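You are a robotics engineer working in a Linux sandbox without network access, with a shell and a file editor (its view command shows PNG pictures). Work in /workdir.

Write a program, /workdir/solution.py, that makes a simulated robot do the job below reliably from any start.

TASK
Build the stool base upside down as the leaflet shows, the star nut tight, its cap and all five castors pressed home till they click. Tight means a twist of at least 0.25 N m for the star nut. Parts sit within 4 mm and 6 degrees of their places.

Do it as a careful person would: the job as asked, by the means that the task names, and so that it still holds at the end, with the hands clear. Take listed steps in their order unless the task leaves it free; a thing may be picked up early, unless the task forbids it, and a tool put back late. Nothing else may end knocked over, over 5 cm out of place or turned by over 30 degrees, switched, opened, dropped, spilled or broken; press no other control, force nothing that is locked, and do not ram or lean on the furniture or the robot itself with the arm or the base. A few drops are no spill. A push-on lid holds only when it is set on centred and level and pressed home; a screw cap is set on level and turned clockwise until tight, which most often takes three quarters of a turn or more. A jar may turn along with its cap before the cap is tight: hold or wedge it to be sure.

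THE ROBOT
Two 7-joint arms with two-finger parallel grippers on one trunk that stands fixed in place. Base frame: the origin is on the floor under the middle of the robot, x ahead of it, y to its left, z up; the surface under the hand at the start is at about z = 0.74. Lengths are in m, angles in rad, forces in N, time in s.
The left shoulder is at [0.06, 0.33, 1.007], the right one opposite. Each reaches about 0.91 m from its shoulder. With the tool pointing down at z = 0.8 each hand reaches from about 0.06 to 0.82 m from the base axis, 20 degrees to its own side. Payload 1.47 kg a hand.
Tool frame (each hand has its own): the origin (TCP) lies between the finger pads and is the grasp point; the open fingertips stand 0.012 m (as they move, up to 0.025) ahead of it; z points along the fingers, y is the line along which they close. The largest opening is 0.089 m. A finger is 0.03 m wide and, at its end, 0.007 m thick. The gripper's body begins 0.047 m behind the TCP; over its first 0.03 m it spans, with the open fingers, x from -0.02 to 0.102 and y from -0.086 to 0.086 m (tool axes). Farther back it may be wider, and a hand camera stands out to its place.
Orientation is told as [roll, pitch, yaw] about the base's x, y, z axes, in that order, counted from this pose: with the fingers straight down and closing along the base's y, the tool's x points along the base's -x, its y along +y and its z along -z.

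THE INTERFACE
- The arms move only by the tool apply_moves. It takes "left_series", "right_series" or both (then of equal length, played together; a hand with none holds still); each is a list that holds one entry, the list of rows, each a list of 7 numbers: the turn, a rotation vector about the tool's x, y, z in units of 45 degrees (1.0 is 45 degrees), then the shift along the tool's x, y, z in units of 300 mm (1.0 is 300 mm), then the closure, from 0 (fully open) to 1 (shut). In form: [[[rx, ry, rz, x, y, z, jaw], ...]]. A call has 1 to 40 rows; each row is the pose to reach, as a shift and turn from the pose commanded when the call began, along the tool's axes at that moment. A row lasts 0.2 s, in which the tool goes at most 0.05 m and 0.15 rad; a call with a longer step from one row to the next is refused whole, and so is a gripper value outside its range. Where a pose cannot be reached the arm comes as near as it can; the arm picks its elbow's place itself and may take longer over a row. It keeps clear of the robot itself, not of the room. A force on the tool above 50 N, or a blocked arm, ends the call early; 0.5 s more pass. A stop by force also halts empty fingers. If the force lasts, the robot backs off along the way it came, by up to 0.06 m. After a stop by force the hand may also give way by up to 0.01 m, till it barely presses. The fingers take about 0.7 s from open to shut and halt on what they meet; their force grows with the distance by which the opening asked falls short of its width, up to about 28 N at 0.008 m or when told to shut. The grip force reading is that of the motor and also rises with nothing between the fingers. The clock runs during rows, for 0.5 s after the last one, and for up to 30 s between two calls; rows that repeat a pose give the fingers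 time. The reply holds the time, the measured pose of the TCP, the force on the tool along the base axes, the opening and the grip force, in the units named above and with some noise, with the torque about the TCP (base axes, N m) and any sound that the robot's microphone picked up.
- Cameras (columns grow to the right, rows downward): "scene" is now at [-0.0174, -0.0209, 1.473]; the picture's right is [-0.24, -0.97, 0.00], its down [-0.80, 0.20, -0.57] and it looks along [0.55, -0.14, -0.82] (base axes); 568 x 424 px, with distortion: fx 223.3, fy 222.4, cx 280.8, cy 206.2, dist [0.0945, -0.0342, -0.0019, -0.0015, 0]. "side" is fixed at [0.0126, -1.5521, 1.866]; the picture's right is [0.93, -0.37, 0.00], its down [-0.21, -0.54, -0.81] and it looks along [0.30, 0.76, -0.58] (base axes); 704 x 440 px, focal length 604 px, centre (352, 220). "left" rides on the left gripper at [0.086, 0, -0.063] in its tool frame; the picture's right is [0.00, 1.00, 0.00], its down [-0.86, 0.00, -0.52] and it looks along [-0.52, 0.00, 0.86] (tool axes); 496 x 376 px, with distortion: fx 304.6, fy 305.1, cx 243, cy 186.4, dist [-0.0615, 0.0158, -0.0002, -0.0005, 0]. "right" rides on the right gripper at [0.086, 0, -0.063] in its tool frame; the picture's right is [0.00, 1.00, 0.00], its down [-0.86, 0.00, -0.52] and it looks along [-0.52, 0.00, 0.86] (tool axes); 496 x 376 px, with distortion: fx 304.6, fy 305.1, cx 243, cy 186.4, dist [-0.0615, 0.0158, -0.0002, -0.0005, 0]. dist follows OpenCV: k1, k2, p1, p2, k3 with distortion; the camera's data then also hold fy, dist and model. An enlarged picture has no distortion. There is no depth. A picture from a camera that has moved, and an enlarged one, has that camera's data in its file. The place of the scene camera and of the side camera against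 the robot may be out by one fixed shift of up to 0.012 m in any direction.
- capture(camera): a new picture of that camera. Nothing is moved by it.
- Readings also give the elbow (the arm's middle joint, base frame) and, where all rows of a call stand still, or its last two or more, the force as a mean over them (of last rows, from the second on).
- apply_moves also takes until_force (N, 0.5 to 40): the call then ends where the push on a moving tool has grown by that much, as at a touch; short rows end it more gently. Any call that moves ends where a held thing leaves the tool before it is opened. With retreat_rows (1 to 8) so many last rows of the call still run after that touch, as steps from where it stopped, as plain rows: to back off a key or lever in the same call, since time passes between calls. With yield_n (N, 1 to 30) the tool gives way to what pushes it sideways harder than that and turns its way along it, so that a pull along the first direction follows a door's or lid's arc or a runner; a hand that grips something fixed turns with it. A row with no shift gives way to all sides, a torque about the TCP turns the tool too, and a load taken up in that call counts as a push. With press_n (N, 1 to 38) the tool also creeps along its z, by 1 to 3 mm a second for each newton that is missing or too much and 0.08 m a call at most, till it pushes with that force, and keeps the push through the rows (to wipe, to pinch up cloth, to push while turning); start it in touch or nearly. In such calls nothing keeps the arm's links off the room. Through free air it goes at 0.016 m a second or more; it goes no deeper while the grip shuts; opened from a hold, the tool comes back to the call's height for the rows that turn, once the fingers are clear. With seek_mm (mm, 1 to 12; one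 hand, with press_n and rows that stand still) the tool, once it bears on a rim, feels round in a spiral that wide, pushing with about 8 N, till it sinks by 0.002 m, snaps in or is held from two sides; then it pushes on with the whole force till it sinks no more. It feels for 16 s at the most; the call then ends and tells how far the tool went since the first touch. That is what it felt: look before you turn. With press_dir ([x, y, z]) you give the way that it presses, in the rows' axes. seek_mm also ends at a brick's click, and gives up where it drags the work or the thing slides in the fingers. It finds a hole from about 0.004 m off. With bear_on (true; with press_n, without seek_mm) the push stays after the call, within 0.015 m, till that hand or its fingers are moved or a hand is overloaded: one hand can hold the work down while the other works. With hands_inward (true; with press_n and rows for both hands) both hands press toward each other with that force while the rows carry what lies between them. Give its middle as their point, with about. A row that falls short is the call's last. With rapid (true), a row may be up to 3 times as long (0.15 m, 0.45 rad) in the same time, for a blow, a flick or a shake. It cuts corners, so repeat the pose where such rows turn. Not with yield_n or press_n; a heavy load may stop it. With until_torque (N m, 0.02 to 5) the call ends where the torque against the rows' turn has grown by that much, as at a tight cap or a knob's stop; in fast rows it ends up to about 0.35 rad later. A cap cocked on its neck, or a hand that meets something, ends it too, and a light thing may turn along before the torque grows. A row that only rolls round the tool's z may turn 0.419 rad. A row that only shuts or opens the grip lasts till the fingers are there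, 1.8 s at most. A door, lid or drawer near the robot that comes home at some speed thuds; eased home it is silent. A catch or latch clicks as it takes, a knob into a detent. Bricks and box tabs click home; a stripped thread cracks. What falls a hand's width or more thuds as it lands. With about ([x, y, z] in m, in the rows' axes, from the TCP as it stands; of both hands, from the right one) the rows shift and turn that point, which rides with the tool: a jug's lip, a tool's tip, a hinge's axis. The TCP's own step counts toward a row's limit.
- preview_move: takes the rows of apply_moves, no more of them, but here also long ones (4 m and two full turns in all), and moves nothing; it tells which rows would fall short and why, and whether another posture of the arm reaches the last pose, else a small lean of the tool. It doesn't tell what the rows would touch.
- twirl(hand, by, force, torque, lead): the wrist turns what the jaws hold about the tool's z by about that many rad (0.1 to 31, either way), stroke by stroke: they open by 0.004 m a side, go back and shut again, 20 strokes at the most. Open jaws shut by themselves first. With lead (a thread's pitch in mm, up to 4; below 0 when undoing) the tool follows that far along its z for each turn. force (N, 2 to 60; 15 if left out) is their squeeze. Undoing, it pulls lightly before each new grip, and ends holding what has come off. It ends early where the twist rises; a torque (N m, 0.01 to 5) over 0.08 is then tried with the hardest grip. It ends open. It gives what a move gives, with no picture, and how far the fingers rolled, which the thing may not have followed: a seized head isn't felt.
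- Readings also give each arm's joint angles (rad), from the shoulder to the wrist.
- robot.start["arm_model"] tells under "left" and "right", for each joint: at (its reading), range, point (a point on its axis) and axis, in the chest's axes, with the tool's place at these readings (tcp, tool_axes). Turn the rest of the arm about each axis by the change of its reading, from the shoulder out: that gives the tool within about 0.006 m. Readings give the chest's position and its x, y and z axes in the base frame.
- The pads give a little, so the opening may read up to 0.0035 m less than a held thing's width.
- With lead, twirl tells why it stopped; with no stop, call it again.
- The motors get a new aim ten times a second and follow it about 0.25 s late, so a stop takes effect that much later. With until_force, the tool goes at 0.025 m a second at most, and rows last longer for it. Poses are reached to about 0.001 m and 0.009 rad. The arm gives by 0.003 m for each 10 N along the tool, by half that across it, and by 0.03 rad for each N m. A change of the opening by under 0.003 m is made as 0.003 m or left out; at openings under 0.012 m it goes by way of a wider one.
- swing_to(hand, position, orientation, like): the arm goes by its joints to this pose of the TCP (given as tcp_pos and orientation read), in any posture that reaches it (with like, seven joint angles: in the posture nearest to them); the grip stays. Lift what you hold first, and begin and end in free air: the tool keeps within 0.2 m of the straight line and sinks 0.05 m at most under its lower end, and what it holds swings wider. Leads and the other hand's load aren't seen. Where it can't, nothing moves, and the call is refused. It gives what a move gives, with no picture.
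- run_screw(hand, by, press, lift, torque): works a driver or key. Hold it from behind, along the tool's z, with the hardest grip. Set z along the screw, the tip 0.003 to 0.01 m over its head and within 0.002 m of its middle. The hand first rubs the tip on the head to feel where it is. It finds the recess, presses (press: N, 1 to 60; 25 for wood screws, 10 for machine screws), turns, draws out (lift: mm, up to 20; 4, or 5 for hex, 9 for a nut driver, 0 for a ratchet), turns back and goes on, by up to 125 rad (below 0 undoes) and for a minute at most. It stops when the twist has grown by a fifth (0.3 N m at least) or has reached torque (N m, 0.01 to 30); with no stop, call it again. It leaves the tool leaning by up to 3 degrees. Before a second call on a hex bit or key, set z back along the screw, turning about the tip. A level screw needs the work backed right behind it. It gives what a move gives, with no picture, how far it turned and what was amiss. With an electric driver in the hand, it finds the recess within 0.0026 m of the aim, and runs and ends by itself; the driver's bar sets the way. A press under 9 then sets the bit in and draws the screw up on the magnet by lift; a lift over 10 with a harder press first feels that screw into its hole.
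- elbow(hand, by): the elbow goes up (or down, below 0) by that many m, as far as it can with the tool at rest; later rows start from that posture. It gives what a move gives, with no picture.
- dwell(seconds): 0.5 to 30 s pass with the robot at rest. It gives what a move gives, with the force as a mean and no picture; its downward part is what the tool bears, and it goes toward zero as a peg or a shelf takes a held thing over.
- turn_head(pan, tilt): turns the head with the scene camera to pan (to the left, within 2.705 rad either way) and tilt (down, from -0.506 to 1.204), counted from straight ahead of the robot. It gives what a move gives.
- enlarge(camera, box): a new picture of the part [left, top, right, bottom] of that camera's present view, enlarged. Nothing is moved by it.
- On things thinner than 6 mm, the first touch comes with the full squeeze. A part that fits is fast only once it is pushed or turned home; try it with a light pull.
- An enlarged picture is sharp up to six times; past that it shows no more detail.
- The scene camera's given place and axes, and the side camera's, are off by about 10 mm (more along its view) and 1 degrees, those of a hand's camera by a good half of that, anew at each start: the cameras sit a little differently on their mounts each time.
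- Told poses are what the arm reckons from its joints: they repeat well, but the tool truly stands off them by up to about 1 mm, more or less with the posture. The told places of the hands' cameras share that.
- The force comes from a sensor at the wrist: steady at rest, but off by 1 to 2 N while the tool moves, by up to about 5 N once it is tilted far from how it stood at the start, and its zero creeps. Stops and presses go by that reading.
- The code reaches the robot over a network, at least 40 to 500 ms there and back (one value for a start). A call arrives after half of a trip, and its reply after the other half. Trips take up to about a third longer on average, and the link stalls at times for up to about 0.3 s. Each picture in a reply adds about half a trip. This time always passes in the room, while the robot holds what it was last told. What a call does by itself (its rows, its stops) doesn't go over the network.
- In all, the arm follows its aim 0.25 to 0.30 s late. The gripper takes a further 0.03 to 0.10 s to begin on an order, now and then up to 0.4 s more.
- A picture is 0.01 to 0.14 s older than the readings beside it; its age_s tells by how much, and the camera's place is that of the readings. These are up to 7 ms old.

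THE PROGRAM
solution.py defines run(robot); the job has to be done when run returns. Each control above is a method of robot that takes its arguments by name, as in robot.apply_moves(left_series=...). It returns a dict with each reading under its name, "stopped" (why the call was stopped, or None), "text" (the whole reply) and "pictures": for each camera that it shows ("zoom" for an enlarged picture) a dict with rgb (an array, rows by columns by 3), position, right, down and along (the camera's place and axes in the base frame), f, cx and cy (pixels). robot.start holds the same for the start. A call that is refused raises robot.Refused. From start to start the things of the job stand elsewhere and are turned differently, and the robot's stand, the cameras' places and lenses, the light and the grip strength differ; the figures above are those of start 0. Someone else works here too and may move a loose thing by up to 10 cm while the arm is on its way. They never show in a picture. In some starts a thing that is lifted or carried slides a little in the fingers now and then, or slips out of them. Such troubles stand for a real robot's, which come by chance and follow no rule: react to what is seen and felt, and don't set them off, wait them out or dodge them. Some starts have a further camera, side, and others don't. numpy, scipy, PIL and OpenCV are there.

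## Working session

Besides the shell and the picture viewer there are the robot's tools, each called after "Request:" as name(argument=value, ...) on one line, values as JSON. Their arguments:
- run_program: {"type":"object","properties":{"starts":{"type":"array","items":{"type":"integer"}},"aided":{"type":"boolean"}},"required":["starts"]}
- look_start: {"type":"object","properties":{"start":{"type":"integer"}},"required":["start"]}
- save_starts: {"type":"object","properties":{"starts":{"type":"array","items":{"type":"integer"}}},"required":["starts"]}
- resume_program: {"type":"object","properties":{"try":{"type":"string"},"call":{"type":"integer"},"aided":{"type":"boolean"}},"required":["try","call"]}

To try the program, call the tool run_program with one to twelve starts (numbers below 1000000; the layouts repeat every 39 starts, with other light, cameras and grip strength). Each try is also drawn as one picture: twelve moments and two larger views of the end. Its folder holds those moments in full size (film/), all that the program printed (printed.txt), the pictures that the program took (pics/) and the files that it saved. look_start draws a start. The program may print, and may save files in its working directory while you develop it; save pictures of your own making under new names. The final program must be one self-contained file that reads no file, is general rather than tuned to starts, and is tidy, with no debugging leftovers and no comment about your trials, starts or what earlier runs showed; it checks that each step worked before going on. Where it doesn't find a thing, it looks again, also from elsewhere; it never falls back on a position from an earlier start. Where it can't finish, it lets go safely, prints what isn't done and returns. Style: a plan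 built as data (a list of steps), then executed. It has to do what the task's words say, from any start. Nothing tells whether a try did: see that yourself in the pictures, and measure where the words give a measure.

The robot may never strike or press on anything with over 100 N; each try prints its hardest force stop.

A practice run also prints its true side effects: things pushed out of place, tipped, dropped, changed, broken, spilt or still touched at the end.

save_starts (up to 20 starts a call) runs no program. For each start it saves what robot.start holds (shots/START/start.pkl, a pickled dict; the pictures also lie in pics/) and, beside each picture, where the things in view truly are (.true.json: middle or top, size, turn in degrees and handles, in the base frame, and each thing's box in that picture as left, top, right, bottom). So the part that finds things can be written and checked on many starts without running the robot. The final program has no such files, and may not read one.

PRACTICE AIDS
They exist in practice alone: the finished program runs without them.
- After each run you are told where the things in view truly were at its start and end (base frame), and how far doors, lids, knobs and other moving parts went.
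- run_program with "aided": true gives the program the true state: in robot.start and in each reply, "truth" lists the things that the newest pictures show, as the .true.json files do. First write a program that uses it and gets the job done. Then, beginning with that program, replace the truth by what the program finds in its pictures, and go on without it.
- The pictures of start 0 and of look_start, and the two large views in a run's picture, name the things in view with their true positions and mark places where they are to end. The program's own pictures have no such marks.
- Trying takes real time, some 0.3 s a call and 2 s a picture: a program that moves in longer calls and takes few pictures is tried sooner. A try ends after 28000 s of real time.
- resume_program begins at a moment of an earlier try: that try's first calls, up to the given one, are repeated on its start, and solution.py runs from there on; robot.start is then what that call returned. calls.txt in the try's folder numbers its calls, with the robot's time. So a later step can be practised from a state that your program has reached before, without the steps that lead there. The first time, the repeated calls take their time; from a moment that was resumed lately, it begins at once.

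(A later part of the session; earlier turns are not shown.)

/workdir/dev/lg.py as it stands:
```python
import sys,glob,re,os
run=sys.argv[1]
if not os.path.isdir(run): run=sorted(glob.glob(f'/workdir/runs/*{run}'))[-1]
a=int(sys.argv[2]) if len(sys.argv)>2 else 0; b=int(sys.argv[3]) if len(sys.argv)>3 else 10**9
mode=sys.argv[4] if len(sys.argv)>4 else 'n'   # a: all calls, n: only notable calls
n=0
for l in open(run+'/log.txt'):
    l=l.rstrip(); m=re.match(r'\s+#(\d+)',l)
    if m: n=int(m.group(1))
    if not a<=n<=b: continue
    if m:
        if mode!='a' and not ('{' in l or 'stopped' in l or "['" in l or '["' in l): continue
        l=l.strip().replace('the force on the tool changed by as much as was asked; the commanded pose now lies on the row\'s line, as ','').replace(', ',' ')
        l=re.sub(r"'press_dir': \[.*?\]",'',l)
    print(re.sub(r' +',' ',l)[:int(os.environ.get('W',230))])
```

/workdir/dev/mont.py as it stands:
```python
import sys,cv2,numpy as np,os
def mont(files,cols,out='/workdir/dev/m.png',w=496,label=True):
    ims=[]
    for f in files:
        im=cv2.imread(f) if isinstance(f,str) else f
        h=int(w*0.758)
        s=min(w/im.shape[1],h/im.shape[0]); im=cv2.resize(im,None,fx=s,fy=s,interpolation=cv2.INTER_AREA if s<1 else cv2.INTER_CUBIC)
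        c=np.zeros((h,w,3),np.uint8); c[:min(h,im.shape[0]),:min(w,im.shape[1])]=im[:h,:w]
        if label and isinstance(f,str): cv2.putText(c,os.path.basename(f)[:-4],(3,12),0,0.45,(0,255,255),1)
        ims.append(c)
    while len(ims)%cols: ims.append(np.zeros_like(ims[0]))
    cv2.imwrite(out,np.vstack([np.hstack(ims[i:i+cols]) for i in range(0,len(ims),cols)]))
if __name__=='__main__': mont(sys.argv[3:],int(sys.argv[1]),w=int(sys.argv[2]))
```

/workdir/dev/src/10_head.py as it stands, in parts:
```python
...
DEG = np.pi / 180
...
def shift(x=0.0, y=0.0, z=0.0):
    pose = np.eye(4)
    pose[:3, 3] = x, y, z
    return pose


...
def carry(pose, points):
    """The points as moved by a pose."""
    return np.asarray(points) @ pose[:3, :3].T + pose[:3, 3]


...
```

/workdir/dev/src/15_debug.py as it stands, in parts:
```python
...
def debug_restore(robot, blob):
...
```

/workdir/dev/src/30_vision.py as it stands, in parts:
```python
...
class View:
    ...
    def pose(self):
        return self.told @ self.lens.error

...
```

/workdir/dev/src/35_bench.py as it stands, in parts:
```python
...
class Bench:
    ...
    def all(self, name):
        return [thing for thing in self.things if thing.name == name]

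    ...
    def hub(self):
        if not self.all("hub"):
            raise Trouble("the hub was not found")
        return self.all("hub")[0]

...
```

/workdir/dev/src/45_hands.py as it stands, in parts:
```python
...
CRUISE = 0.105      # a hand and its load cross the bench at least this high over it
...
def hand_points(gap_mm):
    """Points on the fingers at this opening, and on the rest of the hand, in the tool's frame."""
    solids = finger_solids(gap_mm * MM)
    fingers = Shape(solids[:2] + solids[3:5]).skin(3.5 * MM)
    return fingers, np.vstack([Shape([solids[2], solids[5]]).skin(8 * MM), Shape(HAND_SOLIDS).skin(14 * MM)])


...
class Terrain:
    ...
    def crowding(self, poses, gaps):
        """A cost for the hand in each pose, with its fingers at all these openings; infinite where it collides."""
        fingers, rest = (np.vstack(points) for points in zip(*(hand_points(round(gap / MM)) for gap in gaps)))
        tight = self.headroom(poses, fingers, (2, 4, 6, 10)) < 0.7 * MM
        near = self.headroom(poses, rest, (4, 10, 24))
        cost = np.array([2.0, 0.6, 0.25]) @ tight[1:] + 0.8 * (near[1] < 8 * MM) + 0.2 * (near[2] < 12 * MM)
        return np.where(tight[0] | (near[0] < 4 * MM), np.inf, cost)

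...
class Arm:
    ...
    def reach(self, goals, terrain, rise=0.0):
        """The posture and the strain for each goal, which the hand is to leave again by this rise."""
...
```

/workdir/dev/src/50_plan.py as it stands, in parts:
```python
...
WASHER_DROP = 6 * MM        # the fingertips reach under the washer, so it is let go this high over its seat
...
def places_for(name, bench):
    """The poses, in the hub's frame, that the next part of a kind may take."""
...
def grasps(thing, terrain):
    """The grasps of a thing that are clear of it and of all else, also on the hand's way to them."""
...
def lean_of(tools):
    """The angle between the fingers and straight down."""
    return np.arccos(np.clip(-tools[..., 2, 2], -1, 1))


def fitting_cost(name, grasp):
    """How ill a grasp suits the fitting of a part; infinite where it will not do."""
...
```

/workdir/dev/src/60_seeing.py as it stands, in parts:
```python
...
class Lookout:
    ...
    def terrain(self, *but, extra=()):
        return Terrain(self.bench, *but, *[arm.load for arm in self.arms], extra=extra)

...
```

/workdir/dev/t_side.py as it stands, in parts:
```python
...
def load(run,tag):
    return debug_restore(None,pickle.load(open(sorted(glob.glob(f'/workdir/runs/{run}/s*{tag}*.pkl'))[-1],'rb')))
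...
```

```bash
cd /workdir/dev; W=260 python3 lg.py 020_start136 219 275 a
```

```text
#219 look r [ 0.5 -0.4 -0.2 -0.2 -0.5 0.8]
seat plate [ 1.92 -1.21 0.36] 0.02845 0.703
STATE 219 plate_done real 912
STATE 219 lay_the_washer_o real 912
plan washer [0.8157 0.3126 0.7591] None
#220 t=454.7 l apply [0.2802 0.56 1.0604] F [-0.2 0.2 0.2] M [-0.03 -0.03 -0.01] gap 0.0888 0.1
#221 t=455.8 r apply [0.5925 0.0591 0.8669] F [0.4 0.0 0.2] M [-0.02 0.05 -0.02] gap 0.0483 0.1
#222 t=458.5 r swing [0.2796 -0.5606 1.0603] F [0.5 0.3 0.0] M [-0.02 0.07 -0.03] gap 0.0483 0
#223 t=461.3 l swing [0.7809 0.3327 0.8635] F [-0.2 0.4 0.2] M [-0.05 -0.01 -0.03] gap 0.0888 0
#224 t=462.4 l apply [0.78 0.3334 0.838] F [0.1 0.4 0.1] M [-0.04 0.01 -0.03] gap 0.0888 0.1
#225 look l [-0.4 0.6 -0.1 -1.5 -0. -2.2]
#226 t=464.5 l apply [0.7797 0.3329 0.8626] F [0.0 0.3 0.2] M [-0.04 0.01 -0.01] gap 0.0888 0.1
#227 t=467.2 l swing [0.7909 0.2985 0.8601] F [0.0 -0.1 0.1] M [0.01 0.01 0.01] gap 0.0888 0.1
#228 t=469.1 l apply [0.7908 0.2984 0.8445] F [-0.1 -0.1 0.2] M [0.01 -0.02 -0.01] gap 0.0888 0
#229 look l [ 0.5 -0.7 -0.9 0.3 2.2 -1.8]
examine washer [0.8151 0.3129 0.7591] 0 0.7851
 leaning [0.8152 0.313 0.7595] 1 0.782 0.0005813
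plan washer [0.8151 0.3129 0.7591] None
aside washer [0.8151 0.3129 0.7591] -> [0.59 0.316 0.7477] 0.004537
plan washer [0.59 0.316 0.7407] 2.207
pick washer left cost 0.609 lean 15 15 slope -6.003e-05 open 0.044 [-0.0003 0. 0.0206]
#230 t=484.0 l apply [0.7905 0.2984 0.8594] F [-0.1 0.1 -0.1] M [-0.02 -0.04 -0.02] gap 0.0888 0
#231 t=487.9 l swing [0.81 0.3124 0.8606] F [-0.1 0.0 0.3] M [-0.01 -0.01 -0.01] gap 0.0888 0
#232 t=489.0 l apply [0.81 0.3118 0.8377] F [-0.2 0.3 0.0] M [-0.04 -0.04 -0.02] gap 0.0888 0.1
#233 look l [-0.5 0.8 -0.2 5. 4.1 0. ]
hover [-0.59 0.02 -0.03 -0. 0.01 0. ] 0.7713
#234 t=490.8 l apply [0.8104 0.3124 0.8277] F [0.0 0.0 0.2] M [0.01 0.0 0.0] gap 0.0439 0.1
#235 t=493.8 l apply {'until_force': 6} [0.8106 0.3123 0.7785] F [-0.1 0.0 0.4] M [0.0 -0.01 0.0] gap 0.0439 0
#236 t=495.1 l apply [0.8105 0.3123 0.7785] F [-0.1 0.0 0.4] M [0.0 -0.01 0.0] gap 0.0297 27.6
#237 t=497.0 l apply [0.81 0.3124 0.8135] F [0.1 0.1 0.1] M [0.0 0.02 0.0] gap 0.0297 28
#238 look l [-0.2 0.4 -0.5 -3.6 -3. -1.9]
load [-0.18 0.04 -0.49 -0.09 -2.34 -0.22] 0.7618 0.4775
#239 t=498.5 l apply [0.8095 0.3128 0.8716] F [0.0 0.0 -0.2] M [0.0 -0.02 0.0] gap 0.0297 27.7
#240 t=501.9 l swing [0.5929 0.3127 0.8726] F [0.0 -0.6 0.4] M [0.08 -0.02 -0.02] gap 0.0297 27.7
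#241 t=503.2 l apply [0.5933 0.3118 0.8196] F [-0.2 -0.5 0.4] M [0.05 -0.05 -0.01] gap 0.0297 28
#242 look l [-0.7 -1. -0.6 6. 2.1 -3.2]
load [ 0. -0. 0. 0. -0. -0.] 0.9141 0.8941
#243 t=504.6 l apply [0.594 0.313 0.8094] F [-0.1 -0.4 0.5] M [0.04 -0.05 -0.01] gap 0.0297 28
#244 t=507.1 l apply {'until_force': 4} [0.5941 0.3133 0.768] F [-0.1 -0.5 1.4] M [0.03 -0.06 -0.01] gap 0.0297 27.6
#245 t=508.3 l apply {'until_force': 3} [0.5939 0.3132 0.768] F [-0.4 -0.5 1.2] M [0.05 -0.04 -0.01] gap 0.0297 27.7 stopped in row 3 (left hand): far along as the tool got
#246 t=509.8 l apply [0.594 0.3132 0.768] F [-0.1 -0.6 0.6] M [0.07 -0.04 -0.01] gap 0.0384 0.1
#247 t=511.3 l apply [0.5932 0.3135 0.8182] F [-0.2 -0.6 0.4] M [0.07 -0.03 -0.02] gap 0.0384 0
STATE 247 lay_the_washer_o real 984
plan washer [0.59 0.316 0.7407] 2.207
#248 t=515.1 l apply [0.5932 0.3134 0.8178] F [-0.2 -0.5 0.4] M [0.05 -0.04 -0.02] gap 0.0883 0
#249 t=516.5 l apply [0.5939 0.313 0.861] F [-0.3 -0.4 0.4] M [0.04 -0.05 -0.01] gap 0.0883 0.1
#250 t=517.8 l swing [0.6101 0.2808 0.8635] F [-0.3 -0.8 0.3] M [0.08 -0.05 -0.04] gap 0.0883 0
#251 t=519.1 l apply [0.6103 0.281 0.8193] F [-0.1 -0.7 0.5] M [0.05 -0.04 -0.02] gap 0.0883 0.2
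#252 look l [-0.3 -0.5 0.2 -0.3 -0.7 1.1]
#253 t=520.5 l apply [0.6102 0.2808 0.8633] F [-0.1 -0.6 0.4] M [0.06 -0.03 -0.03] gap 0.0883 0.1
#254 t=522.5 l swing [0.5656 0.3303 0.8612] F [0.1 0.3 0.2] M [-0.03 0.02 -0.01] gap 0.0883 0
#255 t=523.8 l apply [0.5648 0.3303 0.8242] F [0.0 0.1 0.4] M [-0.02 0.03 0.01] gap 0.0883 0
#256 look l [ 0.4 -1.1 0.5 -2.9 3.1 -0.1]
examine washer [0.5888 0.3146 0.7409] 0 0.8173
 leaning [0.5885 0.3147 0.7418] 0 0.8366 0.000985
plan washer [0.5888 0.3146 0.7409] 2.207
pick washer left cost 2.207 lean 0.003192 0 slope -4.286e-06 open 0.044 [0. 0. 0.0257]
#257 t=527.8 l apply [0.5642 0.3303 0.8606] F [-0.1 0.2 0.0] M [-0.03 -0.01 0.0] gap 0.0883 0
#258 t=532.2 l swing [0.5886 0.3144 0.8574] F [-0.1 -0.3 0.2] M [0.04 -0.02 0.0] gap 0.0883 0.1
#259 t=533.6 l apply [0.5893 0.3147 0.8254] F [0.0 -0.2 0.4] M [0.04 0.0 0.01] gap 0.0883 0
#260 look l [ 0.4 0.1 0. 2. -5.1 -1.8]
hover [-0.9 0.98 0.01 -0.05 0.06 0.01] 0.7224
#261 t=535.4 l apply [0.588 0.3162 0.8158] F [-0.1 -0.3 0.4] M [0.03 -0.01 0.01] gap 0.0437 0.1
#262 t=538.3 l apply {'until_force': 6} [0.5879 0.3164 0.7658] F [-0.1 -0.2 0.6] M [0.03 -0.02 0.0] gap 0.0437 0.1
#263 t=540.4 l apply {'press_n': 2.5 } [0.5879 0.3164 0.7635] F [-1.0 0.1 3.1] M [0.04 0.04 -0.01] gap 0.0437 0.1
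#264 t=543.3 l apply {'press_n': 2.5 } [0.5885 0.3162 0.7652] F [-1.0 -0.1 3.0] M [0.03 -0.01 0.0] gap 0.0297 28.4
#265 t=545.2 l apply [0.588 0.3162 0.7993] F [-0.1 -0.4 0.2] M [0.07 -0.02 0.0] gap 0.0297 27.7
#266 look l [-0. 0.9 0.9 -0.7 0.9 0.5]
load [-0.11 -0.87 -0.73 -0.1 -1.94 -0. ] 0.8686 0.3433
#267 t=546.7 l apply [0.588 0.3161 0.865] F [-0.3 0.0 0.7] M [0.0 -0.03 0.0] gap 0 20.3 stopped in row 3 (left hand): the held thing left the tool; the commanded pose is now the measured one
TROUBLE lay the washer on the plate the washer slipped out of the fingers
#268 t=548.0 l apply [0.588 0.3163 0.8647] F [-0.1 -0.2 0.3] M [0.02 -0.01 0.01] gap 0.0099 0
#269 t=550.1 l apply [0.5878 0.3163 0.9252] F [-0.2 -0.2 0.3] M [0.03 -0.03 0.0] gap 0.0099 0.2
#270 t=552.4 l swing [0.2798 0.5604 1.0599] F [0.0 0.2 0.3] M [-0.03 0.02 -0.01] gap 0.0099 0
#271 t=554.1 l apply [0.2801 0.5603 1.06] F [-0.2 0.2 0.2] M [-0.02 -0.02 -0.01] gap 0.0888 0
#272 t=557.1 l swing [0.3649 0.0795 1.0529] F [-0.2 0.6 0.2] M [-0.07 0.0 -0.08] gap 0.0888 0.1
#273 look l [-0. 0.6 0.1 -1.7 -1.1 -0.4]
#274 t=559.3 l swing [0.6458 0.0799 1.0531] F [-0.2 0.4 0.4] M [-0.04 0.01 -0.03] gap 0.0888 0
#275 look l [-0.4 0.8 -0.3 -1.3 0.2 -0.7]
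```

```bash
cd /workdir/dev; W=260 python3 lg.py 020_start136 295 322 a;  W=260 python3 lg.py 020_start136 350 402 a | grep -v swing; W=260 python3 lg.py 020_start136 428 490 a | grep -v swing
```

```text
#295 t=598.9 l swing [0.28 0.5599 1.0597] F [-0.1 0.1 0.2] M [-0.01 0.0 -0.01] gap 0.0888 0
#296 t=602.1 r swing [0.626 -0.3457 0.8628] F [0.1 -0.3 0.5] M [-0.01 0.03 -0.02] gap 0.0883 0.1
#297 t=604.0 r apply [0.6273 -0.3429 0.8572] F [0.1 -0.2 0.4] M [0.0 0.02 -0.02] gap 0.0883 0
#298 look r [-0.1 0.3 0.2 0.6 -0.9 -0. ]
#299 t=605.2 r apply [0.6275 -0.343 0.8636] F [0.1 -0.4 0.4] M [0.03 0.02 -0.02] gap 0.0883 0
#300 t=607.2 r swing [0.6475 -0.2696 0.8608] F [0.1 -0.1 0.1] M [0.03 0.0 -0.02] gap 0.0883 0.1
#301 t=608.3 r apply [0.6466 -0.2701 0.8578] F [0.3 0.1 0.3] M [0.0 0.05 -0.01] gap 0.0883 0
#302 look r [-0.6 -0.4 0.1 -0.5 -0.1 -1.1]
examine castor [ 0.655 -0.3012 0.7917] 90 0.1957
 leaning [ 0.6544 -0.306 0.7931] 3 0.6668 0.05611
STATE 302 lay_the_washer_o real 1151
plan washer [0.5721 0.3057 0.741 ] 1.957
#303 t=639.7 r apply [0.6466 -0.27 0.86] F [0.3 0.0 -0.1] M [-0.01 0.04 -0.02] gap 0.0883 0.1
#304 t=642.1 r swing [0.2796 -0.5597 1.0598] F [0.4 0.2 0.1] M [0.0 0.05 -0.04] gap 0.0883 0.1
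#305 t=645.0 l swing [0.5721 0.346 0.863] F [-0.4 -0.1 0.2] M [0.02 -0.04 0.03] gap 0.0888 0
#306 t=646.3 l apply [0.5721 0.3465 0.8203] F [-0.2 0.1 0.3] M [0.02 -0.02 0.01] gap 0.0888 0.1
#307 look l [ 0.7 0.2 0.3 -0.5 -1.5 0.3]
#308 t=647.8 l apply [0.572 0.3466 0.8633] F [-0.3 0.0 -0.2] M [-0.01 -0.02 0.02] gap 0.0888 0.1
#309 t=650.2 l swing [0.5863 0.2808 0.8612] F [-0.4 -0.1 0.3] M [0.02 -0.06 -0.02] gap 0.0888 0.1
#310 t=651.5 l apply [0.5869 0.2808 0.825] F [-0.3 -0.4 0.2] M [0.05 -0.05 -0.01] gap 0.0888 0
#311 look l [ 0.6 0.1 0.2 -1.2 1.9 -5. ]
examine washer [0.572 0.3065 0.7409] 0 0.7535
 leaning [0.5721 0.3059 0.7415] 0 0.8084 0.0006798
plan washer [0.572 0.3065 0.7409] 1.958
pick washer left cost 1.958 lean 0.007861 0 slope 2.232e-05 open 0.044 [0. 0. 0.0257]
#312 t=655.4 l apply [0.5867 0.2808 0.8607] F [-0.2 -0.1 0.4] M [0.0 -0.04 0.0] gap 0.0888 0.1
#313 t=658.2 l swing [0.5718 0.3063 0.8578] F [-0.1 0.0 0.1] M [-0.01 -0.01 0.0] gap 0.0888 0
#314 t=659.5 l apply [0.5724 0.3066 0.8254] F [-0.1 -0.1 0.5] M [0.01 -0.03 0.0] gap 0.0888 0.1
#315 look l [-0.6 0.2 0.2 1.5 0.5 0. ]
hover [-0.64 -1.51 -0.03 0.06 -0.05 0.01] 0.7465
#316 t=661.3 l apply [0.5719 0.3059 0.8151] F [-0.1 -0.2 0.4] M [0.03 -0.02 0.01] gap 0.0439 0
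#317 t=664.2 l apply {'until_force': 6} [0.5717 0.3058 0.7655] F [-0.1 -0.1 0.4] M [0.01 -0.02 0.0] gap 0.0439 0.2
#318 t=666.3 l apply {'press_n': 2.5 } [0.5718 0.3057 0.7636] F [0.2 0.1 3.0] M [-0.01 0.0 0.01] gap 0.0439 0.4
#319 t=669.2 l apply {'press_n': 2.5 } [0.5718 0.3057 0.7651] F [-1.0 0.1 3.0] M [-0.01 -0.01 0.01] gap 0.0299 27.9
#320 t=671.1 l apply [0.5718 0.306 0.7997] F [0.0 0.0 0.3] M [0.0 -0.01 0.0] gap 0 21.2 stopped in row 6 (left hand): the held thing left the tool; the commanded pose is now the measured one
TROUBLE lay the washer on the plate the washer slipped out of the fingers
#321 t=672.4 l apply [0.5718 0.3059 0.7996] F [-0.1 0.0 0.2] M [0.0 -0.02 0.0] gap 0.0099 0.1
#322 t=674.5 l apply [0.5715 0.3056 0.8602] F [-0.3 0.0 0.3] M [0.0 -0.05 0.0] gap 0.0099 0
#351 t=759.2 l apply [0.7863 0.1622 0.8201] F [-0.2 0.5 0.0] M [-0.07 -0.03 -0.02] gap 0.0888 0
#352 look l [ 0. 0.8 0.1 -0.5 0.3 -1. ]
#353 t=761.4 l apply [0.7865 0.162 0.8647] F [-0.2 0.4 -0.1] M [-0.04 -0.03 -0.02] gap 0.0888 0
#355 t=768.2 l apply [0.7969 0.1541 0.8246] F [-0.3 0.3 0.2] M [-0.04 -0.03 -0.01] gap 0.0883 0.1
#356 look l [-0.1 -1.8 0.8 4.8 -3.9 0.2]
examine washer [0.8227 0.1396 0.7406] 0 0.1996
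 leaning [0.8587 0.1302 0.751 ] 143 0.4726 0.02108
STATE 356 lay_the_washer_o real 1345
plan washer [0.8587 0.1302 0.751 ] None
TROUBLE lay the washer on the plate there is no way to take hold of the washer
#357 t=784.0 l apply [0.7971 0.1543 0.885] F [-0.4 0.3 0.1] M [-0.03 -0.06 -0.01] gap 0.0888 0.1
#358 t=785.5 l apply [0.7975 0.1542 0.8857] F [-0.3 0.2 0.2] M [-0.02 -0.04 0.0] gap 0.0883 0.1
#361 look l [-0.3 -0. -0.4 -0. -2. -1.2]
#363 look l [-0.2 0.1 -0.6 -0. 1. 0.3]
#365 look l [-0.3 0.4 -0.4 0.2 -1.3 -1.3]
#367 look l [ 0.1 0.3 0. -0.9 -2.1 -1. ]
#370 look r [-0. 0.1 0.4 1.9 0.9 -0.1]
#372 look r [ 0.3 0.1 0.4 0.1 0.7 -0.4]
#374 look r [ 0.1 -0.2 -0. -0.7 -1.7 0.4]
#376 look r [ 0.1 0.2 0.1 -1. -2.8 -0.1]
resurvey [-0.2 0.2 0.1 -0.1 -0.2 -3.6] 0.5055 [-0.3 0.2 0.1 -0.1 -0.2 -3.6] 0.5055
found castor [ 0.6893 -0.4879 0.7635] 1.23 0.64 90
found castor [ 0.4976 -0.1967 0.7635] 1.15 0.61 90
found castor [ 0.4807 -0.1027 0.7638] 1.14 0.61 90
found castor [ 0.5986 -0.1178 0.7639] 1.06 0.61 90
found castor [ 0.655 -0.3021 0.7633] 0.69 0.26 90
found castor [0.929 0.6086 0.7633] 0.59 0.3 90
found castor [0.4721 0.6237 0.7633] 0.45 0.26 90
found nut [ 0.7618 -0.0079 0.747 ] 1.25 0.75 0
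found washer [0.8239 0.1348 0.7413] 0.42 0.25 0
found washer [0.5703 0.3055 0.7411] 0.9 0.85 0
found cap [0.8248 0.1355 0.7458] 1.24 0.53 180
#378 t=826.4 r apply [0.6193 -0.2815 0.8578] F [0.4 0.2 0.1] M [0.01 0.05 -0.04] gap 0.0883 0
#379 look r [-0.1 -0.2 -0.8 1.3 2.4 -0.6]
#380 t=827.6 r apply [0.619 -0.2817 0.8625] F [0.5 0.0 0.0] M [0.03 0.06 -0.04] gap 0.0883 0.1
#382 look r [-0.1 -0.6 -0.1 -0.8 2.2 3.3]
examine castor [ 0.6576 -0.301 0.7918] 90 0.1799
 leaning [ 0.6545 -0.306 0.7938] 19 0.6497 0.04785
STATE 382 lay_the_washer_o real 1499
plan washer [0.5703 0.3055 0.7411] 0.8686
#385 t=867.8 l apply [0.5702 0.3469 0.8207] F [-0.4 0.0 0.3] M [0.02 -0.05 0.04] gap 0.0888 0
#386 look l [ 0.3 0.5 -0.1 -0.9 -1.2 -0.6]
#387 t=869.2 l apply [0.5697 0.3469 0.8628] F [-0.4 0.0 0.2] M [0.02 -0.04 0.04] gap 0.0883 0.1
#389 t=873.0 l apply [0.5842 0.2816 0.825] F [-0.4 0.0 0.6] M [-0.03 -0.08 -0.01] gap 0.0883 0.1
#390 look l [-0.4 0.2 0.5 -1.1 1. 2. ]
examine washer [0.5698 0.3066 0.741 ] 0 0.7969
 leaning [0.5703 0.3058 0.7422] 2 0.7835 0.001599
plan washer [0.5698 0.3066 0.741 ] 1.958
pick washer left cost 1.958 lean 0.01154 0 slope 2.171e-05 open 0.044 [0. 0. 0.0257]
#391 t=877.1 l apply [0.5844 0.2811 0.8607] F [-0.6 -0.2 0.0] M [0.03 -0.11 -0.03] gap 0.0888 0
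#393 t=879.7 l apply [0.5697 0.3071 0.8254] F [0.0 0.2 0.4] M [-0.03 -0.02 0.0] gap 0.0883 0.1
#394 look l [-0. 0.4 0.2 -2. 5.6 -5.5]
hover [ 0.26 -0.64 0.01 0.02 0.02 -0.01] 0.7682
#395 t=881.5 l apply [0.5702 0.3067 0.8158] F [-0.4 0.0 0.4] M [-0.01 -0.07 0.01] gap 0.0439 0.1
#396 t=884.4 l apply {'until_force': 6} [0.571 0.3061 0.7657] F [-0.4 0.1 0.4] M [0.0 -0.07 0.0] gap 0.0439 0.1
#397 t=886.5 l apply {'press_n': 2.5 } [0.5709 0.306 0.7637] F [0.8 0.2 2.6] M [-0.06 -0.04 0.03] gap 0.0439 0
#398 t=889.2 l apply {'press_n': 2.5 } [0.5707 0.3066 0.7653] F [-0.6 0.2 2.9] M [-0.01 -0.06 0.01] gap 0.0288 27.7
#399 t=891.1 l apply [0.5704 0.3068 0.7994] F [-0.3 0.1 0.2] M [-0.02 -0.05 0.01] gap 0.0288 28.1
#400 look l [-0. 0.7 0.7 -2.9 -0.4 -0.4]
load [-0.61 -0.77 -0.84 -0.07 -1.66 -0. ] 0.8664 0.2827
#401 t=892.8 l apply [0.5704 0.3061 0.8695] F [-0.5 0.3 0.1] M [-0.04 -0.08 0.01] gap 0.0288 27.7
TROUBLE lay the washer on the plate the washer slipped out of the fingers
#428 look l [ 0.5 0.2 -0.1 -1.1 1. 0.7]
seat washer [-1.8 2.11 -1.01] 0.03169 0
found castor [ 0.6895 -0.4873 0.7638] 1.2 0.63 90
found castor [ 0.4966 -0.1982 0.7637] 1.12 0.63 90
found castor [ 0.4804 -0.1028 0.7637] 0.94 0.48 90
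found castor [ 0.5987 -0.1176 0.7638] 1.04 0.61 90
found castor [ 0.6509 -0.3037 0.7633] 0.58 0.17 90
found castor [0.9501 0.6179 0.7633] 0.45 0.14 90
found castor [0.8336 0.604 0.7633] 0.38 0.17 90
found nut [ 0.7617 -0.008 0.7469] 1.26 0.77 0
found washer [0.8223 0.1336 0.7408] 0.46 0.27 0
found washer [0.5894 0.0929 0.7826] 0.8 0.71 0
found cap [0.8249 0.1352 0.7458] 1.36 0.66 0
#431 t=956.1 r apply [0.6308 -0.3379 0.8565] F [0.1 -0.2 0.7] M [-0.03 0.03 -0.03] gap 0.0883 0.1
#432 look r [-0.4 0.5 -0.2 1. -0.9 0.1]
#433 t=957.3 r apply [0.6308 -0.338 0.8634] F [0.4 -0.2 0.1] M [0.03 0.05 -0.01] gap 0.0883 0
#435 look r [-0.1 0.6 -0.8 0.8 -0.1 -0.5]
examine castor [ 0.6609 -0.3051 0.7915] 90 0.143
 leaning [ 0.6548 -0.3059 0.7931] 3 0.6755 0.05589
STATE 435 lay_the_washer_o real 1915
plan washer [0.5894 0.0929 0.7826] 5.007
#438 look l [ 0.5 -0. 0.2 -0.3 0.8 -0.8]
#440 look l [ 1. -0.1 0.1 0.1 1.6 -0. ]
examine washer [0.5898 0.0927 0.7829] 0 0.8801
 leaning [0.5898 0.0928 0.7826] 0 0.8783 0.0003032
plan washer [0.5898 0.0927 0.7829] 5.007
pick washer left cost 5.007 lean 0.001291 0 slope -2.208e-05 open 0.044 [0. 0. 0.0257]
#442 look l [-0.7 -0.6 -0.1 2.2 -0.3 -0.5]
hover [-0.04 -0.84 -0.01 0.06 -0.01 -0.01] 0.8392
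#443 t=1007.9 l apply [0.59 0.0924 0.8575] F [-0.5 0.1 0.7] M [-0.02 -0.1 0.0] gap 0.0439 0.1
#444 t=1010.8 l apply {'until_force': 6} [0.5904 0.0922 0.8067] F [-0.4 -0.1 0.5] M [0.01 -0.07 0.0] gap 0.0439 0
#445 t=1012.9 l apply {'press_n': 2.5 } [0.591 0.0921 0.8049] F [0.1 -0.2 3.0] M [-0.02 -0.09 0.0] gap 0.0444 0.3
#446 t=1015.8 l apply {'press_n': 2.5 } [0.5905 0.092 0.8064] F [-1.2 0.4 3.1] M [-0.01 -0.08 0.0] gap 0.0299 28.1
#447 t=1017.7 l apply [0.5905 0.0924 0.8405] F [-0.6 0.1 0.4] M [-0.01 -0.09 0.0] gap 0.0299 27.7
#448 look l [-0.4 -0.8 0.8 1.2 0.5 -0.1]
load [ 0.84 0.88 0.05 -0.05 -1.86 -0. ] 0.8828 0.4354
#449 t=1019.0 l apply [0.5906 0.0925 0.8687] F [-0.6 0.5 0.1] M [-0.08 -0.09 0.01] gap 0.0299 27.8
#451 t=1024.9 l apply [0.5925 0.0601 0.8613] F [-0.6 0.2 0.5] M [-0.02 -0.11 0.0] gap 0.0299 28.3
#452 look l [ 0.9 -0.1 -0.3 -0.5 8.8 7.4]
load [ 0.28 -0.11 -0.17 0.01 -1.18 -0. ] 0.7862 0.7594
core [ 0.1 -1.47 0.04 0.07 0.13 -0. ] 0.6179
line up [-0.41 0.15 12.4 ] [ 0.44 -0.02 -0. ]
#453 t=1026.7 l apply [0.5929 0.0602 0.8493] F [-0.6 0.0 0.3] M [0.0 -0.1 -0.01] gap 0.0299 28.6
#454 look l [1. 0.1 0.4 0.2 1.6 0.5]
load [ 0. -0. 0. -0. 0. -0.] 0.7474 0.7274
core [-0.29 -0.26 -0.03 0.02 0.08 -0. ] 0.6049
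line up [0.42 0.61 6.06] [-0.19 0.01 0. ]
#455 t=1028.4 l apply [0.5919 0.06 0.8431] F [-0.5 0.3 0.4] M [-0.03 -0.09 0.0] gap 0.0299 27.9
#456 look l [-0.1 0.2 0. -0.1 -3.4 0.1]
load [ 0. 0. 0. 0. -0. -0.] 0.7234 0.7034
core [ 0.16 0.03 0.05 -0.03 -0.01 -0. ] 0.6316
line up [-0.25 0.2 -0.09] [-0.19 -0.01 -0. ]
#457 t=1030.8 l apply {'until_force': 4} [0.5938 0.0596 0.8339] F [0.0 1.2 3.0] M [-0.09 -0.23 0.0] gap 0.0179 27.6 stopped in row 7 (left hand): far along as the tool got
short [ 1.7895 0.8063 18.0073]
#458 t=1048.1 l apply {'press_n': 12 'seek_mm': 4} [0.5922 0.0579 0.831] F [1.8 -4.1 8.8] M [-0.12 -0.05 0.08] gap 0.0092 28.3 ['the left tool went since the first touch: [-0.0015 -0.0017 -0.0029]']
#459 t=1049.4 l apply {'until_force': 4} [0.5922 0.058 0.831] F [0.7 0.5 1.6] M [-0.04 -0.08 0.04] gap 0.0092 27.2 stopped in row 3 (left hand): far along as the tool got
short [ 0.1873 -1.0763 15.1189]
#460 t=1052.1 l apply [0.593 0.0581 0.8561] F [-0.6 0.3 -14.0] M [-0.04 -0.12 0.0] gap 0.0092 28
#461 look l [ 0.4 -0.5 -0.1 -3.8 -0.6 0.3]
load [ 0.8 -0.17 11.96 0.1 -0.6 0. ] 0.5539 0.1607
core [-0.97 0.25 -0.01 0. -0. -0. ] 0.1099
TROUBLE lay the washer on the plate the base is not where it was seen
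#462 t=1055.3 l apply [0.5921 0.058 0.9156] F [-0.6 0.2 -13.9] M [-0.03 -0.1 0.01] gap 0.0092 28
#464 t=1061.4 l apply [0.5529 0.269 0.8363] F [-0.4 0.0 -12.7] M [-0.03 -0.08 0.01] gap 0.0092 27.6
#465 look l [-0.3 0.2 -0.3 -5.8 1.4 -5.3]
load [ 0.56 -0.3 0.98 -0.06 -0.39 0. ] 0.6379 0.5797
#466 t=1062.6 l apply [0.5537 0.2691 0.8322] F [-1.8 1.2 -1.8] M [-0.09 -0.06 0.06] gap 0.0092 28
#467 t=1063.7 l apply {'until_force': 4} [0.5523 0.2692 0.8325] F [-1.6 0.4 -8.0] M [-0.04 -0.12 0.0] gap 0.0092 27.8 stopped in row 2 (left hand): far along as the tool got
#468 t=1066.8 l apply [0.5521 0.2693 0.8324] F [-0.5 0.3 0.6] M [-0.04 -0.09 0.0] gap 0.0179 0.1
#469 t=1068.3 l apply [0.5524 0.2695 0.8817] F [-0.7 0.3 0.4] M [-0.05 -0.12 -0.01] gap 0.0179 0
#470 t=1070.1 l apply [0.5525 0.2695 0.8816] F [-0.6 0.4 0.4] M [-0.06 -0.1 0.0] gap 0.0888 0
#472 look l [-0.1 0.4 0. -0.6 -3.7 -1. ]
#474 look l [-0.6 0.6 -0.5 0.1 -0.6 -0.5]
#476 look l [-0.8 1.5 0.6 3.1 -2.5 0. ]
#478 look l [-0.1 0.4 -0.2 -0.5 -0.4 0.8]
#481 look r [-0.3 -0.2 -0.3 1.2 1.5 0.8]
#483 look r [ 0. -0.2 -0.3 0. 0.4 0.3]
#485 look r [-0. -0. -0.1 0.5 0. 0.9]
#487 look r [ 0.7 -0. 0.3 -1.4 -0.1 -0.8]
resurvey [-0.2 -2.8 -0. -0. 0. 7.7] 0.05368 [-87.8 87.3 0. -0. 0. 616.8] 0.07557
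TROUBLE lay the washer on the plate the base was not found again
STATE 487 end real 2093
```

```bash
cd /workdir/runs; grep -c "press_n': 2.5" */log.txt | grep -v ":0"; grep -n "^load" 020_start136/log.txt | cut -c1-90 | head -50
```

```text
016_start63/log.txt:2
020_start136/log.txt:8
87:load [-0.23  0.1  -1.28  2.78 -2.05 -0.5 ] 0.8285 0.3877
92:load [-0.07 -0.2   0.13 -5.09 -2.65 35.3 ] 0.8139 0.3753
118:load [-1.06 -1.05 -0.94  0.71  0.81 -5.29] 0.7825 0.1578
125:load [-0.03  0.06  0.21 -0.16  2.03 -0.18] 0.7856 0.7629
130:load [ 0.02  0.12 -0.31  0.56 -2.53 -1.76] 0.7407 0.718
135:load [ 0.  0. -0.  0.  0.  0.] 0.7588 0.7388
160:load [ 0.72  0.99 -0.87  0.   -0.6   1.13] 0.7395 0.1744
165:load [-0.02  0.04  0.45 -0.35  4.68 -0.65] 0.743 0.7166
170:load [ 0.68 -0.03  1.04 -1.52 43.66  2.41] 0.7342 0.4451
175:load [ 0. -0.  0. -0.  0. -0.] 0.7552 0.7352
180:load [ 0.  0. -0. -0. -0. -0.] 0.755 0.735
206:load [-0.7   0.12 -0.74  2.46 -1.98  4.27] 0.7609 0.4456
211:load [ 0.  0.  0.  0.  0. -0.] 0.7449 0.7249
216:load [ 0.  0.  0.  0. -0.  0.] 0.7311 0.7111
221:load [ 0.02 -0.1   0.33 -0.49  3.14  2.11] 0.7383 0.7124
246:load [-0.1  -0.09 -0.06 -4.3   4.56  6.22] 0.7519 0.612
251:load [ 0.58  0.11  1.55  0.18 56.81 -2.8 ] 0.7682 0.3783
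256:load [-0.  0.  0.  0. -0. -0.] 0.7746 0.7546
261:load [ 0.  0.  0. -0. -0.  0.] 0.7615 0.7415
286:load [-0.37  0.09 -1.11  1.42  7.64 -1.32] 0.6825 0.509
291:load [ 0. -0.  0.  0. -0. -0.] 0.7397 0.7197
296:load [ 0. -0.  0.  0.  0. -0.] 0.7353 0.7153
301:load [ 0.09 -0.02 -0.4  -3.37 -2.87 -1.08] 0.7582 0.721
306:load [ 0.  0.  0. -0.  0. -0.] 0.7777 0.7577
343:load [-0.64  0.13 -0.32 -3.7  -0.64  2.29] 0.7413 0.5662
348:load [ 0.01  0.21 -0.09  2.67  2.85  1.96] 0.7927 0.7688
353:load [ 0.  0.  0. -0.  0.  0.] 0.8083 0.7883
358:load [ 0. -0.  0.  0.  0. -0.] 0.8068 0.7868
363:load [-0.  0.  0. -0. -0. -0.] 0.8009 0.7809
405:load [-0.18  0.04 -0.49 -0.09 -2.34 -0.22] 0.7618 0.4775
410:load [ 0. -0.  0.  0. -0. -0.] 0.9141 0.8941
442:load [-0.11 -0.87 -0.73 -0.1  -1.94 -0.  ] 0.8686 0.3433
639:load [-0.61 -0.77 -0.84 -0.07 -1.66 -0.  ] 0.8664 0.2827
711:load [ 0.84  0.88  0.05 -0.05 -1.86 -0.  ] 0.8828 0.4354
716:load [ 0.28 -0.11 -0.17  0.01 -1.18 -0.  ] 0.7862 0.7594
721:load [ 0. -0.  0. -0.  0. -0.] 0.7474 0.7274
726:load [ 0.  0.  0.  0. -0. -0.] 0.7234 0.7034
736:load [ 0.8  -0.17 11.96  0.1  -0.6   0.  ] 0.5539 0.1607
743:load [ 0.56 -0.3   0.98 -0.06 -0.39  0.  ] 0.6379 0.5797
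```

```bash
cd /workdir/dev; cat t_side.py; cat dv.py; cat ed.py; cat sh.py
```

```text
from dv import *
np.set_printoptions(precision=3,suppress=True,linewidth=200)
def load(run,tag):
    return debug_restore(None,pickle.load(open(sorted(glob.glob(f'/workdir/runs/{run}/s*{tag}*.pkl'))[-1],'rb')))
def tell(plan,goal):
    if not plan: print('   none');return
    pk=plan.thing.pose@plan.grasp.tool; pl=goal@plan.grasp.tool
    print('  ',plan.arm.name,'cost',round(plan.cost,2),'pick lean',round(lean_of(pk)/DEG),'slope',round(pk[2,1],2),'place lean',round(lean_of(pl)/DEG),'slope',round(pl[2,1],2),'tilt',round(tilt_of(goal)/DEG),'at',goal[:3,3],'tcp in thing',plan.grasp.tool[:3,3]*1000,'w',round(plan.grasp.width*1000,1))
def aside(job,t):
    t0=time.time()
    for goals,costs in spare_places(job.bench,job.arms,t,job.site):
        plan=plan_transfer(job.arms,t,goals,job.terrain(t),False,costs);print(' aside',len(goals),round(time.time()-t0,1),'s');tell(plan,plan and goals[plan.goal])
        if plan: return plan,goals
if __name__=='__main__':
  for run in ('015_start44','015_start42','015_start45'):
    job=load(run,'end');b=job.bench
    for t in b.things:
        if t.name=='leg' and t.free:
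            print(run,t.middle,round(tilt_of(t.pose)/DEG));t0=time.time();r=job.plan_fitting(t);print(round(time.time()-t0,1),'s');aside(job,t)
import glob,pickle,time,os
for _f in sorted(glob.glob('/workdir/dev/src/*.py')): exec(compile(open(_f).read(),_f,'exec'))
from mont import mont
def pk(f,lens,gap=0.0889):
    z=pickle.load(open(f,'rb'));v=View(z['pictures']['zoom'],lens,gap);v.truth=z.get('truth',[]);return v
def overlay(v,bodies,others=(),s=1,gamma=0.7,crop=None):
    im=(255*(v.rgb[:,:,::-1]/255)**gamma).astype(np.uint8).copy()
    if s!=1: im=cv2.resize(im,None,fx=s,fy=s,interpolation=cv2.INTER_CUBIC)
    px=np.zeros((0,2))
    if bodies:
        _,px,_=visible_edges(v,bodies,others)
        for p in px: cv2.circle(im,tuple((((p+.5)*s-.5)*16).astype(int)),8,(0,255,0),-1,cv2.LINE_AA,4)
    if crop and len(px):
        c=(px.min(0)+px.max(0))/2*s;r=max((px.max(0)-px.min(0))*[1,1.32])*s*crop/2
        im=cv2.getRectSubPix(im,(int(2*r),int(2*r/1.32)),tuple(map(float,c)))
    return im
def vv(run,n):
    z=pickle.load(open(f'{run}/v{n:04d}.pkl','rb'));p=dict(z['picture']);p['rgb']=cv2.imdecode(p['rgb'],1)
    v=View(p,Lens([z.get('offset',np.zeros(6))],z['error'],z['hue']),z['gap']);v.truth=z['truth'];v.number=n;v.hand=z['hand'];return v
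def show(run,ns,cols=3,w=496,s=1,gamma=0.7,raw=False):
    ims=[]
    for n in ns:
        v=vv(run,n);bodies=[];others=[]
        for f in sorted(glob.glob(f'{run}/f{n:04d}_*.pkl')):
            z=pickle.load(open(f,'rb'));bodies+=[(KINDS[a].shape,p) for a,p in z['bodies']]
        im=overlay(v,[] if raw else bodies,s=s,gamma=gamma);cv2.putText(im,str(n),(3,14),0,0.5,(0,255,255),1);ims.append(im)
    mont(ims,cols,w=w)
import glob
def sub(old,new,count=1):
    hits=[f for f in sorted(glob.glob('/workdir/dev/src/*.py')) if old in open(f).read()]
    assert len(hits)==1,(len(hits),old[:80])
    s=open(hits[0]).read()
    assert count==0 or s.count(old)==count,(s.count(old),old[:80])
    open(hits[0],'w').write(s.replace(old,new))
def between(start,end,new):
    hits=[f for f in sorted(glob.glob('/workdir/dev/src/*.py')) if start in open(f).read()]
    assert len(hits)==1,(len(hits),start)
    s=open(hits[0]).read();a=s.index(start);b=s.index(end,a+1) if end else len(s)
    open(hits[0],'w').write(s[:a]+new+s[b:])
import sys
from dv import *
run=sys.argv[1]
if not os.path.isdir(run): run=sorted(glob.glob(f'/workdir/runs/*{run}'))[-1]
ns=[int(a) for a in sys.argv[2:] if a.isdigit()]
o=dict(a.split('=') for a in sys.argv[2:] if '=' in a)
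show(run,ns,cols=int(o.get('c',3)),w=int(o.get('w',496)),s=int(o.get('s',1)),raw='raw' in o,gamma=float(o.get('g',0.7)))
```

```bash
cd /workdir/dev; grep -n -B3 -A30 "press_n': 2.5" ../runs/016_start63/log.txt | cut -c1-200 | sed 's/  */ /g' | head -50; python3 sh.py 020_start136 238 266 400 448 452 456 raw=1
```

```text
571-hover [-0.22 0.02 -0.03 -0.06 -0.03 -0.01] 0.7321
572- #359 t=734.1 l apply [0.5886, 0.3376, 0.8163] F [-0.2, -0.1, -0.1] M [0.01, -0.02, 0.0] gap 0.0437 0 
573- #360 t=737.0 l apply {'until_force': 6} [0.5891, 0.3376, 0.7659] F [0.0, 0.0, 0.0] M [-0.01, 0.01, 0.01] gap 0.0437 0.1 
574: #361 t=739.2 l apply {'press_n': 2.5, 'press_dir': [-0.0001299243427793018, -3.237114005580425e-05, 0.9999999910358872]} [0.5891, 0.3377, 0.764] F [-0.7, -0.3, 2.6] M [0.08, 0.0, 0.02] gap 0.0
575: #362 t=741.9 l apply {'press_n': 2.5, 'press_dir': [-0.001999998666666811, -0.001999994666670933, 0.9999960000053332]} [0.5893, 0.3371, 0.7658] F [0.5, 0.7, 2.4] M [-0.01, -0.04, 0.0] gap 0.02
576- #363 t=743.8 l apply [0.5888, 0.3379, 0.7993] F [0.0, 0.0, -0.3] M [0.0, 0.01, 0.0] gap 0.0287 28.5 
577- #364 look l [ 0.6 0.6 0. -0. 0.4 0.3]
578-load [-0.11 0.06 -0.62 -0.15 -1.5 -0. ] 0.7697 0.4861
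579- #365 t=745.6 l apply [0.5889, 0.3378, 0.8703] F [-0.1, 0.3, -0.3] M [-0.05, -0.01, 0.0] gap 0.0287 27.8 
580- #366 t=747.6 l swing [0.5405, 0.0621, 0.8704] F [-0.2, 0.0, -0.2] M [-0.01, -0.01, -0.01] gap 0.0287 28.4 
581- #367 t=748.8 l apply [0.5407, 0.0627, 0.8613] F [-0.1, -0.1, -0.1] M [0.01, -0.01, 0.0] gap 0.0287 27.9 
582- #368 look l [ 0.1 -0.2 0.3 -1.4 -4.1 -2.3]
583-load [ 0. -0. 0. -0. 0. 0.] 0.7143 0.6943
584-core [ 0.15 -1.54 0.09 -0.06 0.08 -0. ] 0.5671
585-line up [ 0.05 1.52 11.62] [0.05 0.25 0. ]
586- #369 t=750.7 l apply [0.5406, 0.0616, 0.8497] F [-0.1, -0.1, 0.0] M [0.0, 0.0, 0.0] gap 0.0287 27.6 
587- #370 look l [-0.4 -0.1 -0.3 -1.4 -4.2 -0.1]
588-load [ 0.32 -0. -0.14 -0.04 -2.52 -0. ] 0.7025 0.6812
589-core [ 0.01 -0.15 0.07 -0.06 0.01 -0. ] 0.589
590-line up [0.15 0.33 6.38] [0.12 0.38 0. ]
591- #371 t=752.4 l apply [0.5405, 0.0611, 0.8432] F [0.0, -0.1, 0.0] M [0.01, 0.01, 0.0] gap 0.0287 27.8 
592- #372 look l [0.3 0.1 0.5 2.1 0.9 0.1]
593-load [ 0. 0. -0. 0. -0. -0.] 0.6479 0.6279
594-core [-0.17 0.18 0.04 -0.11 -0.03 -0. ] 0.6284
595-line up [-0.01 -0.49 -0.51] [ 0.08 -0.1 -0. ]
596- #373 t=755.9 l apply {'until_force': 4} [0.5407, 0.0611, 0.822] F [0.0, -0.1, -0.1] M [0.0, 0.0, 0.0] gap 0.0287 27.5 
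597-short 0.005
598- #374 t=757.4 l apply [0.5407, 0.0611, 0.822] F [0.1, -0.1, 0.1] M [0.01, 0.03, 0.0] gap 0.0374 0.1 
599- #375 t=759.0 l apply [0.5405, 0.0618, 0.872] F [0.0, -0.1, -0.1] M [-0.01, 0.01, 0.0] gap 0.0374 0.1 
600- #376 look l [-0.3 -0.4 -0.4 0.6 0.4 -0.3]
601-seat washer [ 0.25 -1.21 1.18] 0.008663 0.7667
602-STATE 376 washer_done real 1463
603-STATE 376 set_the_star_nut real 1463
604-plan nut [0.466 0.478 0.7469] 0.0457
605- #377 t=762.6 l apply [0.5407, 0.0617, 0.8718] F [0.0, -0.1, 0.0] M [0.0, 0.01, -0.01] gap 0.0889 0.1 
```

View /workdir/dev/m.png

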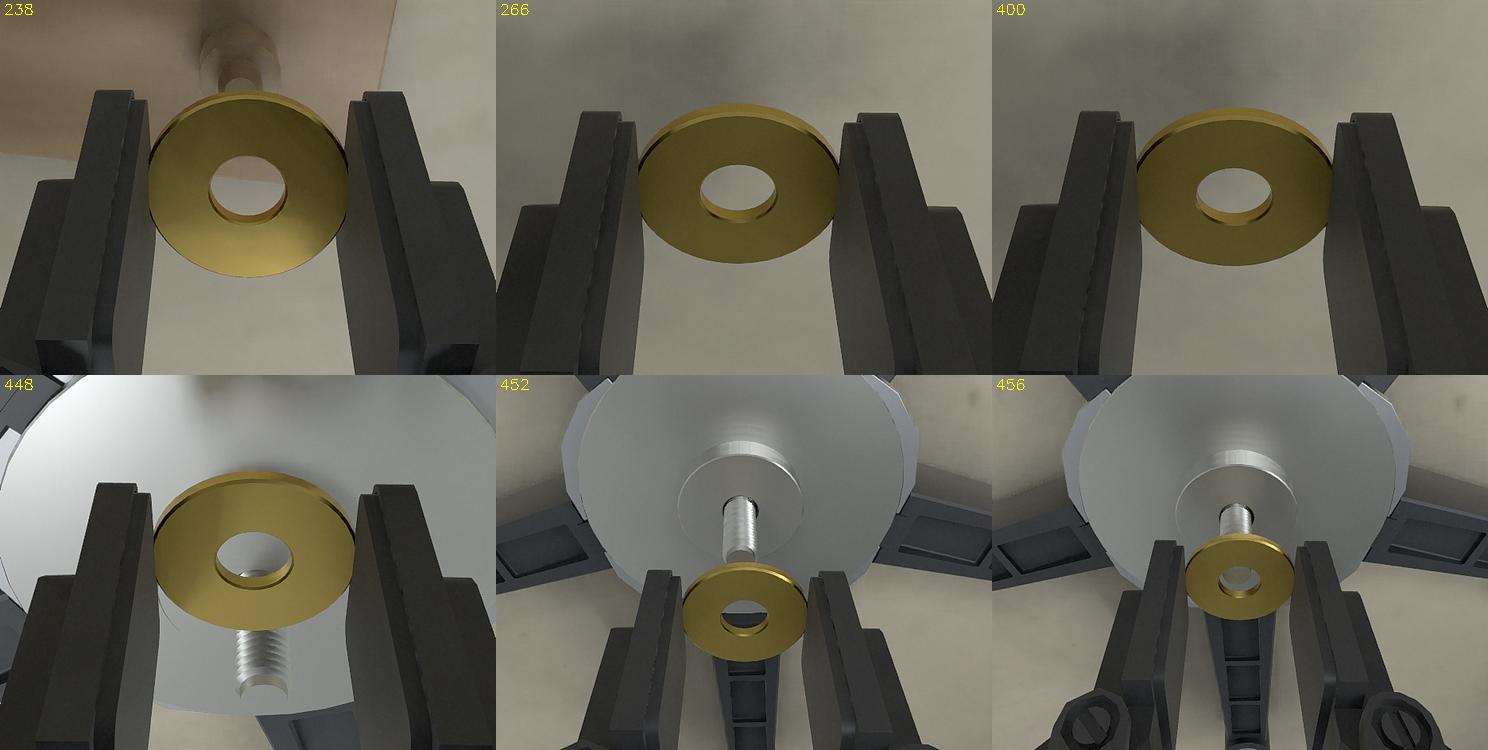

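```bash
cd /workdir/dev; cat > t_a.py <<'E'
from t_side import *
job=debug_restore(None,pickle.load(open('/workdir/runs/020_start136/s0219_plate_done.pkl','rb')))
b=job.bench;w=b.all('washer')[0];print(w.pose[:3,3],b.hub.pose[:3,3])
T=job.terrain(w)
gs=grasps(w,T);print(len(gs))
goals=shift(z=WASHER_DROP)@np.array([b.hub.pose@p for p in places_for('washer',b)])
arm=job.arms[0]
picks=w.pose@np.array([g.tool for g in gs]);st=arm.reach(picks,T,CRUISE)[1]
seen=set()
for g,s in zip(gs,st):
    key=(round(lean_of(g.tool)/DEG),round(g.tool[2,3]*1000,1),bool(np.isfinite(s)))
    if key in seen: continue
    seen.add(key)
    pl=goals@g.tool
    print(key,round(g.cost,2),round(s,2),fitting_cost('washer',g),T.crowding(pl,(g.width,g.width+.008)).min(), carry(g.tool,hand_points(30)[0])[:,2].min())
E
python3 t_a.py
```

```text
[0.816 0.313 0.758] [0.591 0.06  0.74 ]
131
(15, np.float64(20.0), False) 0.07 inf 0.7853981633974481 inf -0.007711914807983153
(0, np.float64(20.7), False) 0.07 inf 0.0 0.25 -0.004
(30, np.float64(20.6), False) 0.13 inf 1.5707963267948961 inf -0.008232050807568878
(45, np.float64(19.2), False) 0.19 inf inf inf -0.008899494936611664
(55, np.float64(17.2), False) 0.19 inf inf inf -0.009240250580356157
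(45, np.float64(21.3), False) 0.25 inf inf inf -0.006778174593052022
(45, np.float64(25.5), False) 0.37 inf inf 0.45 -0.002535533905932738
(30, np.float64(20.6), True) 0.13 1.38 1.5707963267948961 inf -0.008232050807568878
(55, np.float64(17.2), True) 0.19 0.47 inf inf -0.009240250580356157
(30, np.float64(21.0), False) 0.19 inf 1.5707963267948961 inf -0.007830127018922193
(45, np.float64(19.2), True) 0.19 0.41 inf inf -0.008899494936611664
(55, np.float64(24.4), False) 0.86 inf inf 0.25 -0.002031032569218022
(45, np.float64(25.5), True) 1.37 0.41 inf 0.45 -0.002535533905932738
(15, np.float64(20.0), True) 0.07 0.85 0.7853981633974481 inf -0.007711914807983153
(30, np.float64(22.3), False) 0.21 inf 1.5707963267948961 inf -0.006531088913245536
(15, np.float64(23.8), False) 0.47 inf 0.7853981633974481 0.25 -0.003933654662626865
(30, np.float64(21.0), True) 0.19 0.3 1.5707963267948961 inf -0.007830127018922193
(45, np.float64(21.3), True) 0.45 0.91 inf inf -0.006778174593052022
(45, np.float64(23.4), True) 0.51 0.23 inf 0.45 -0.00465685424949238
```

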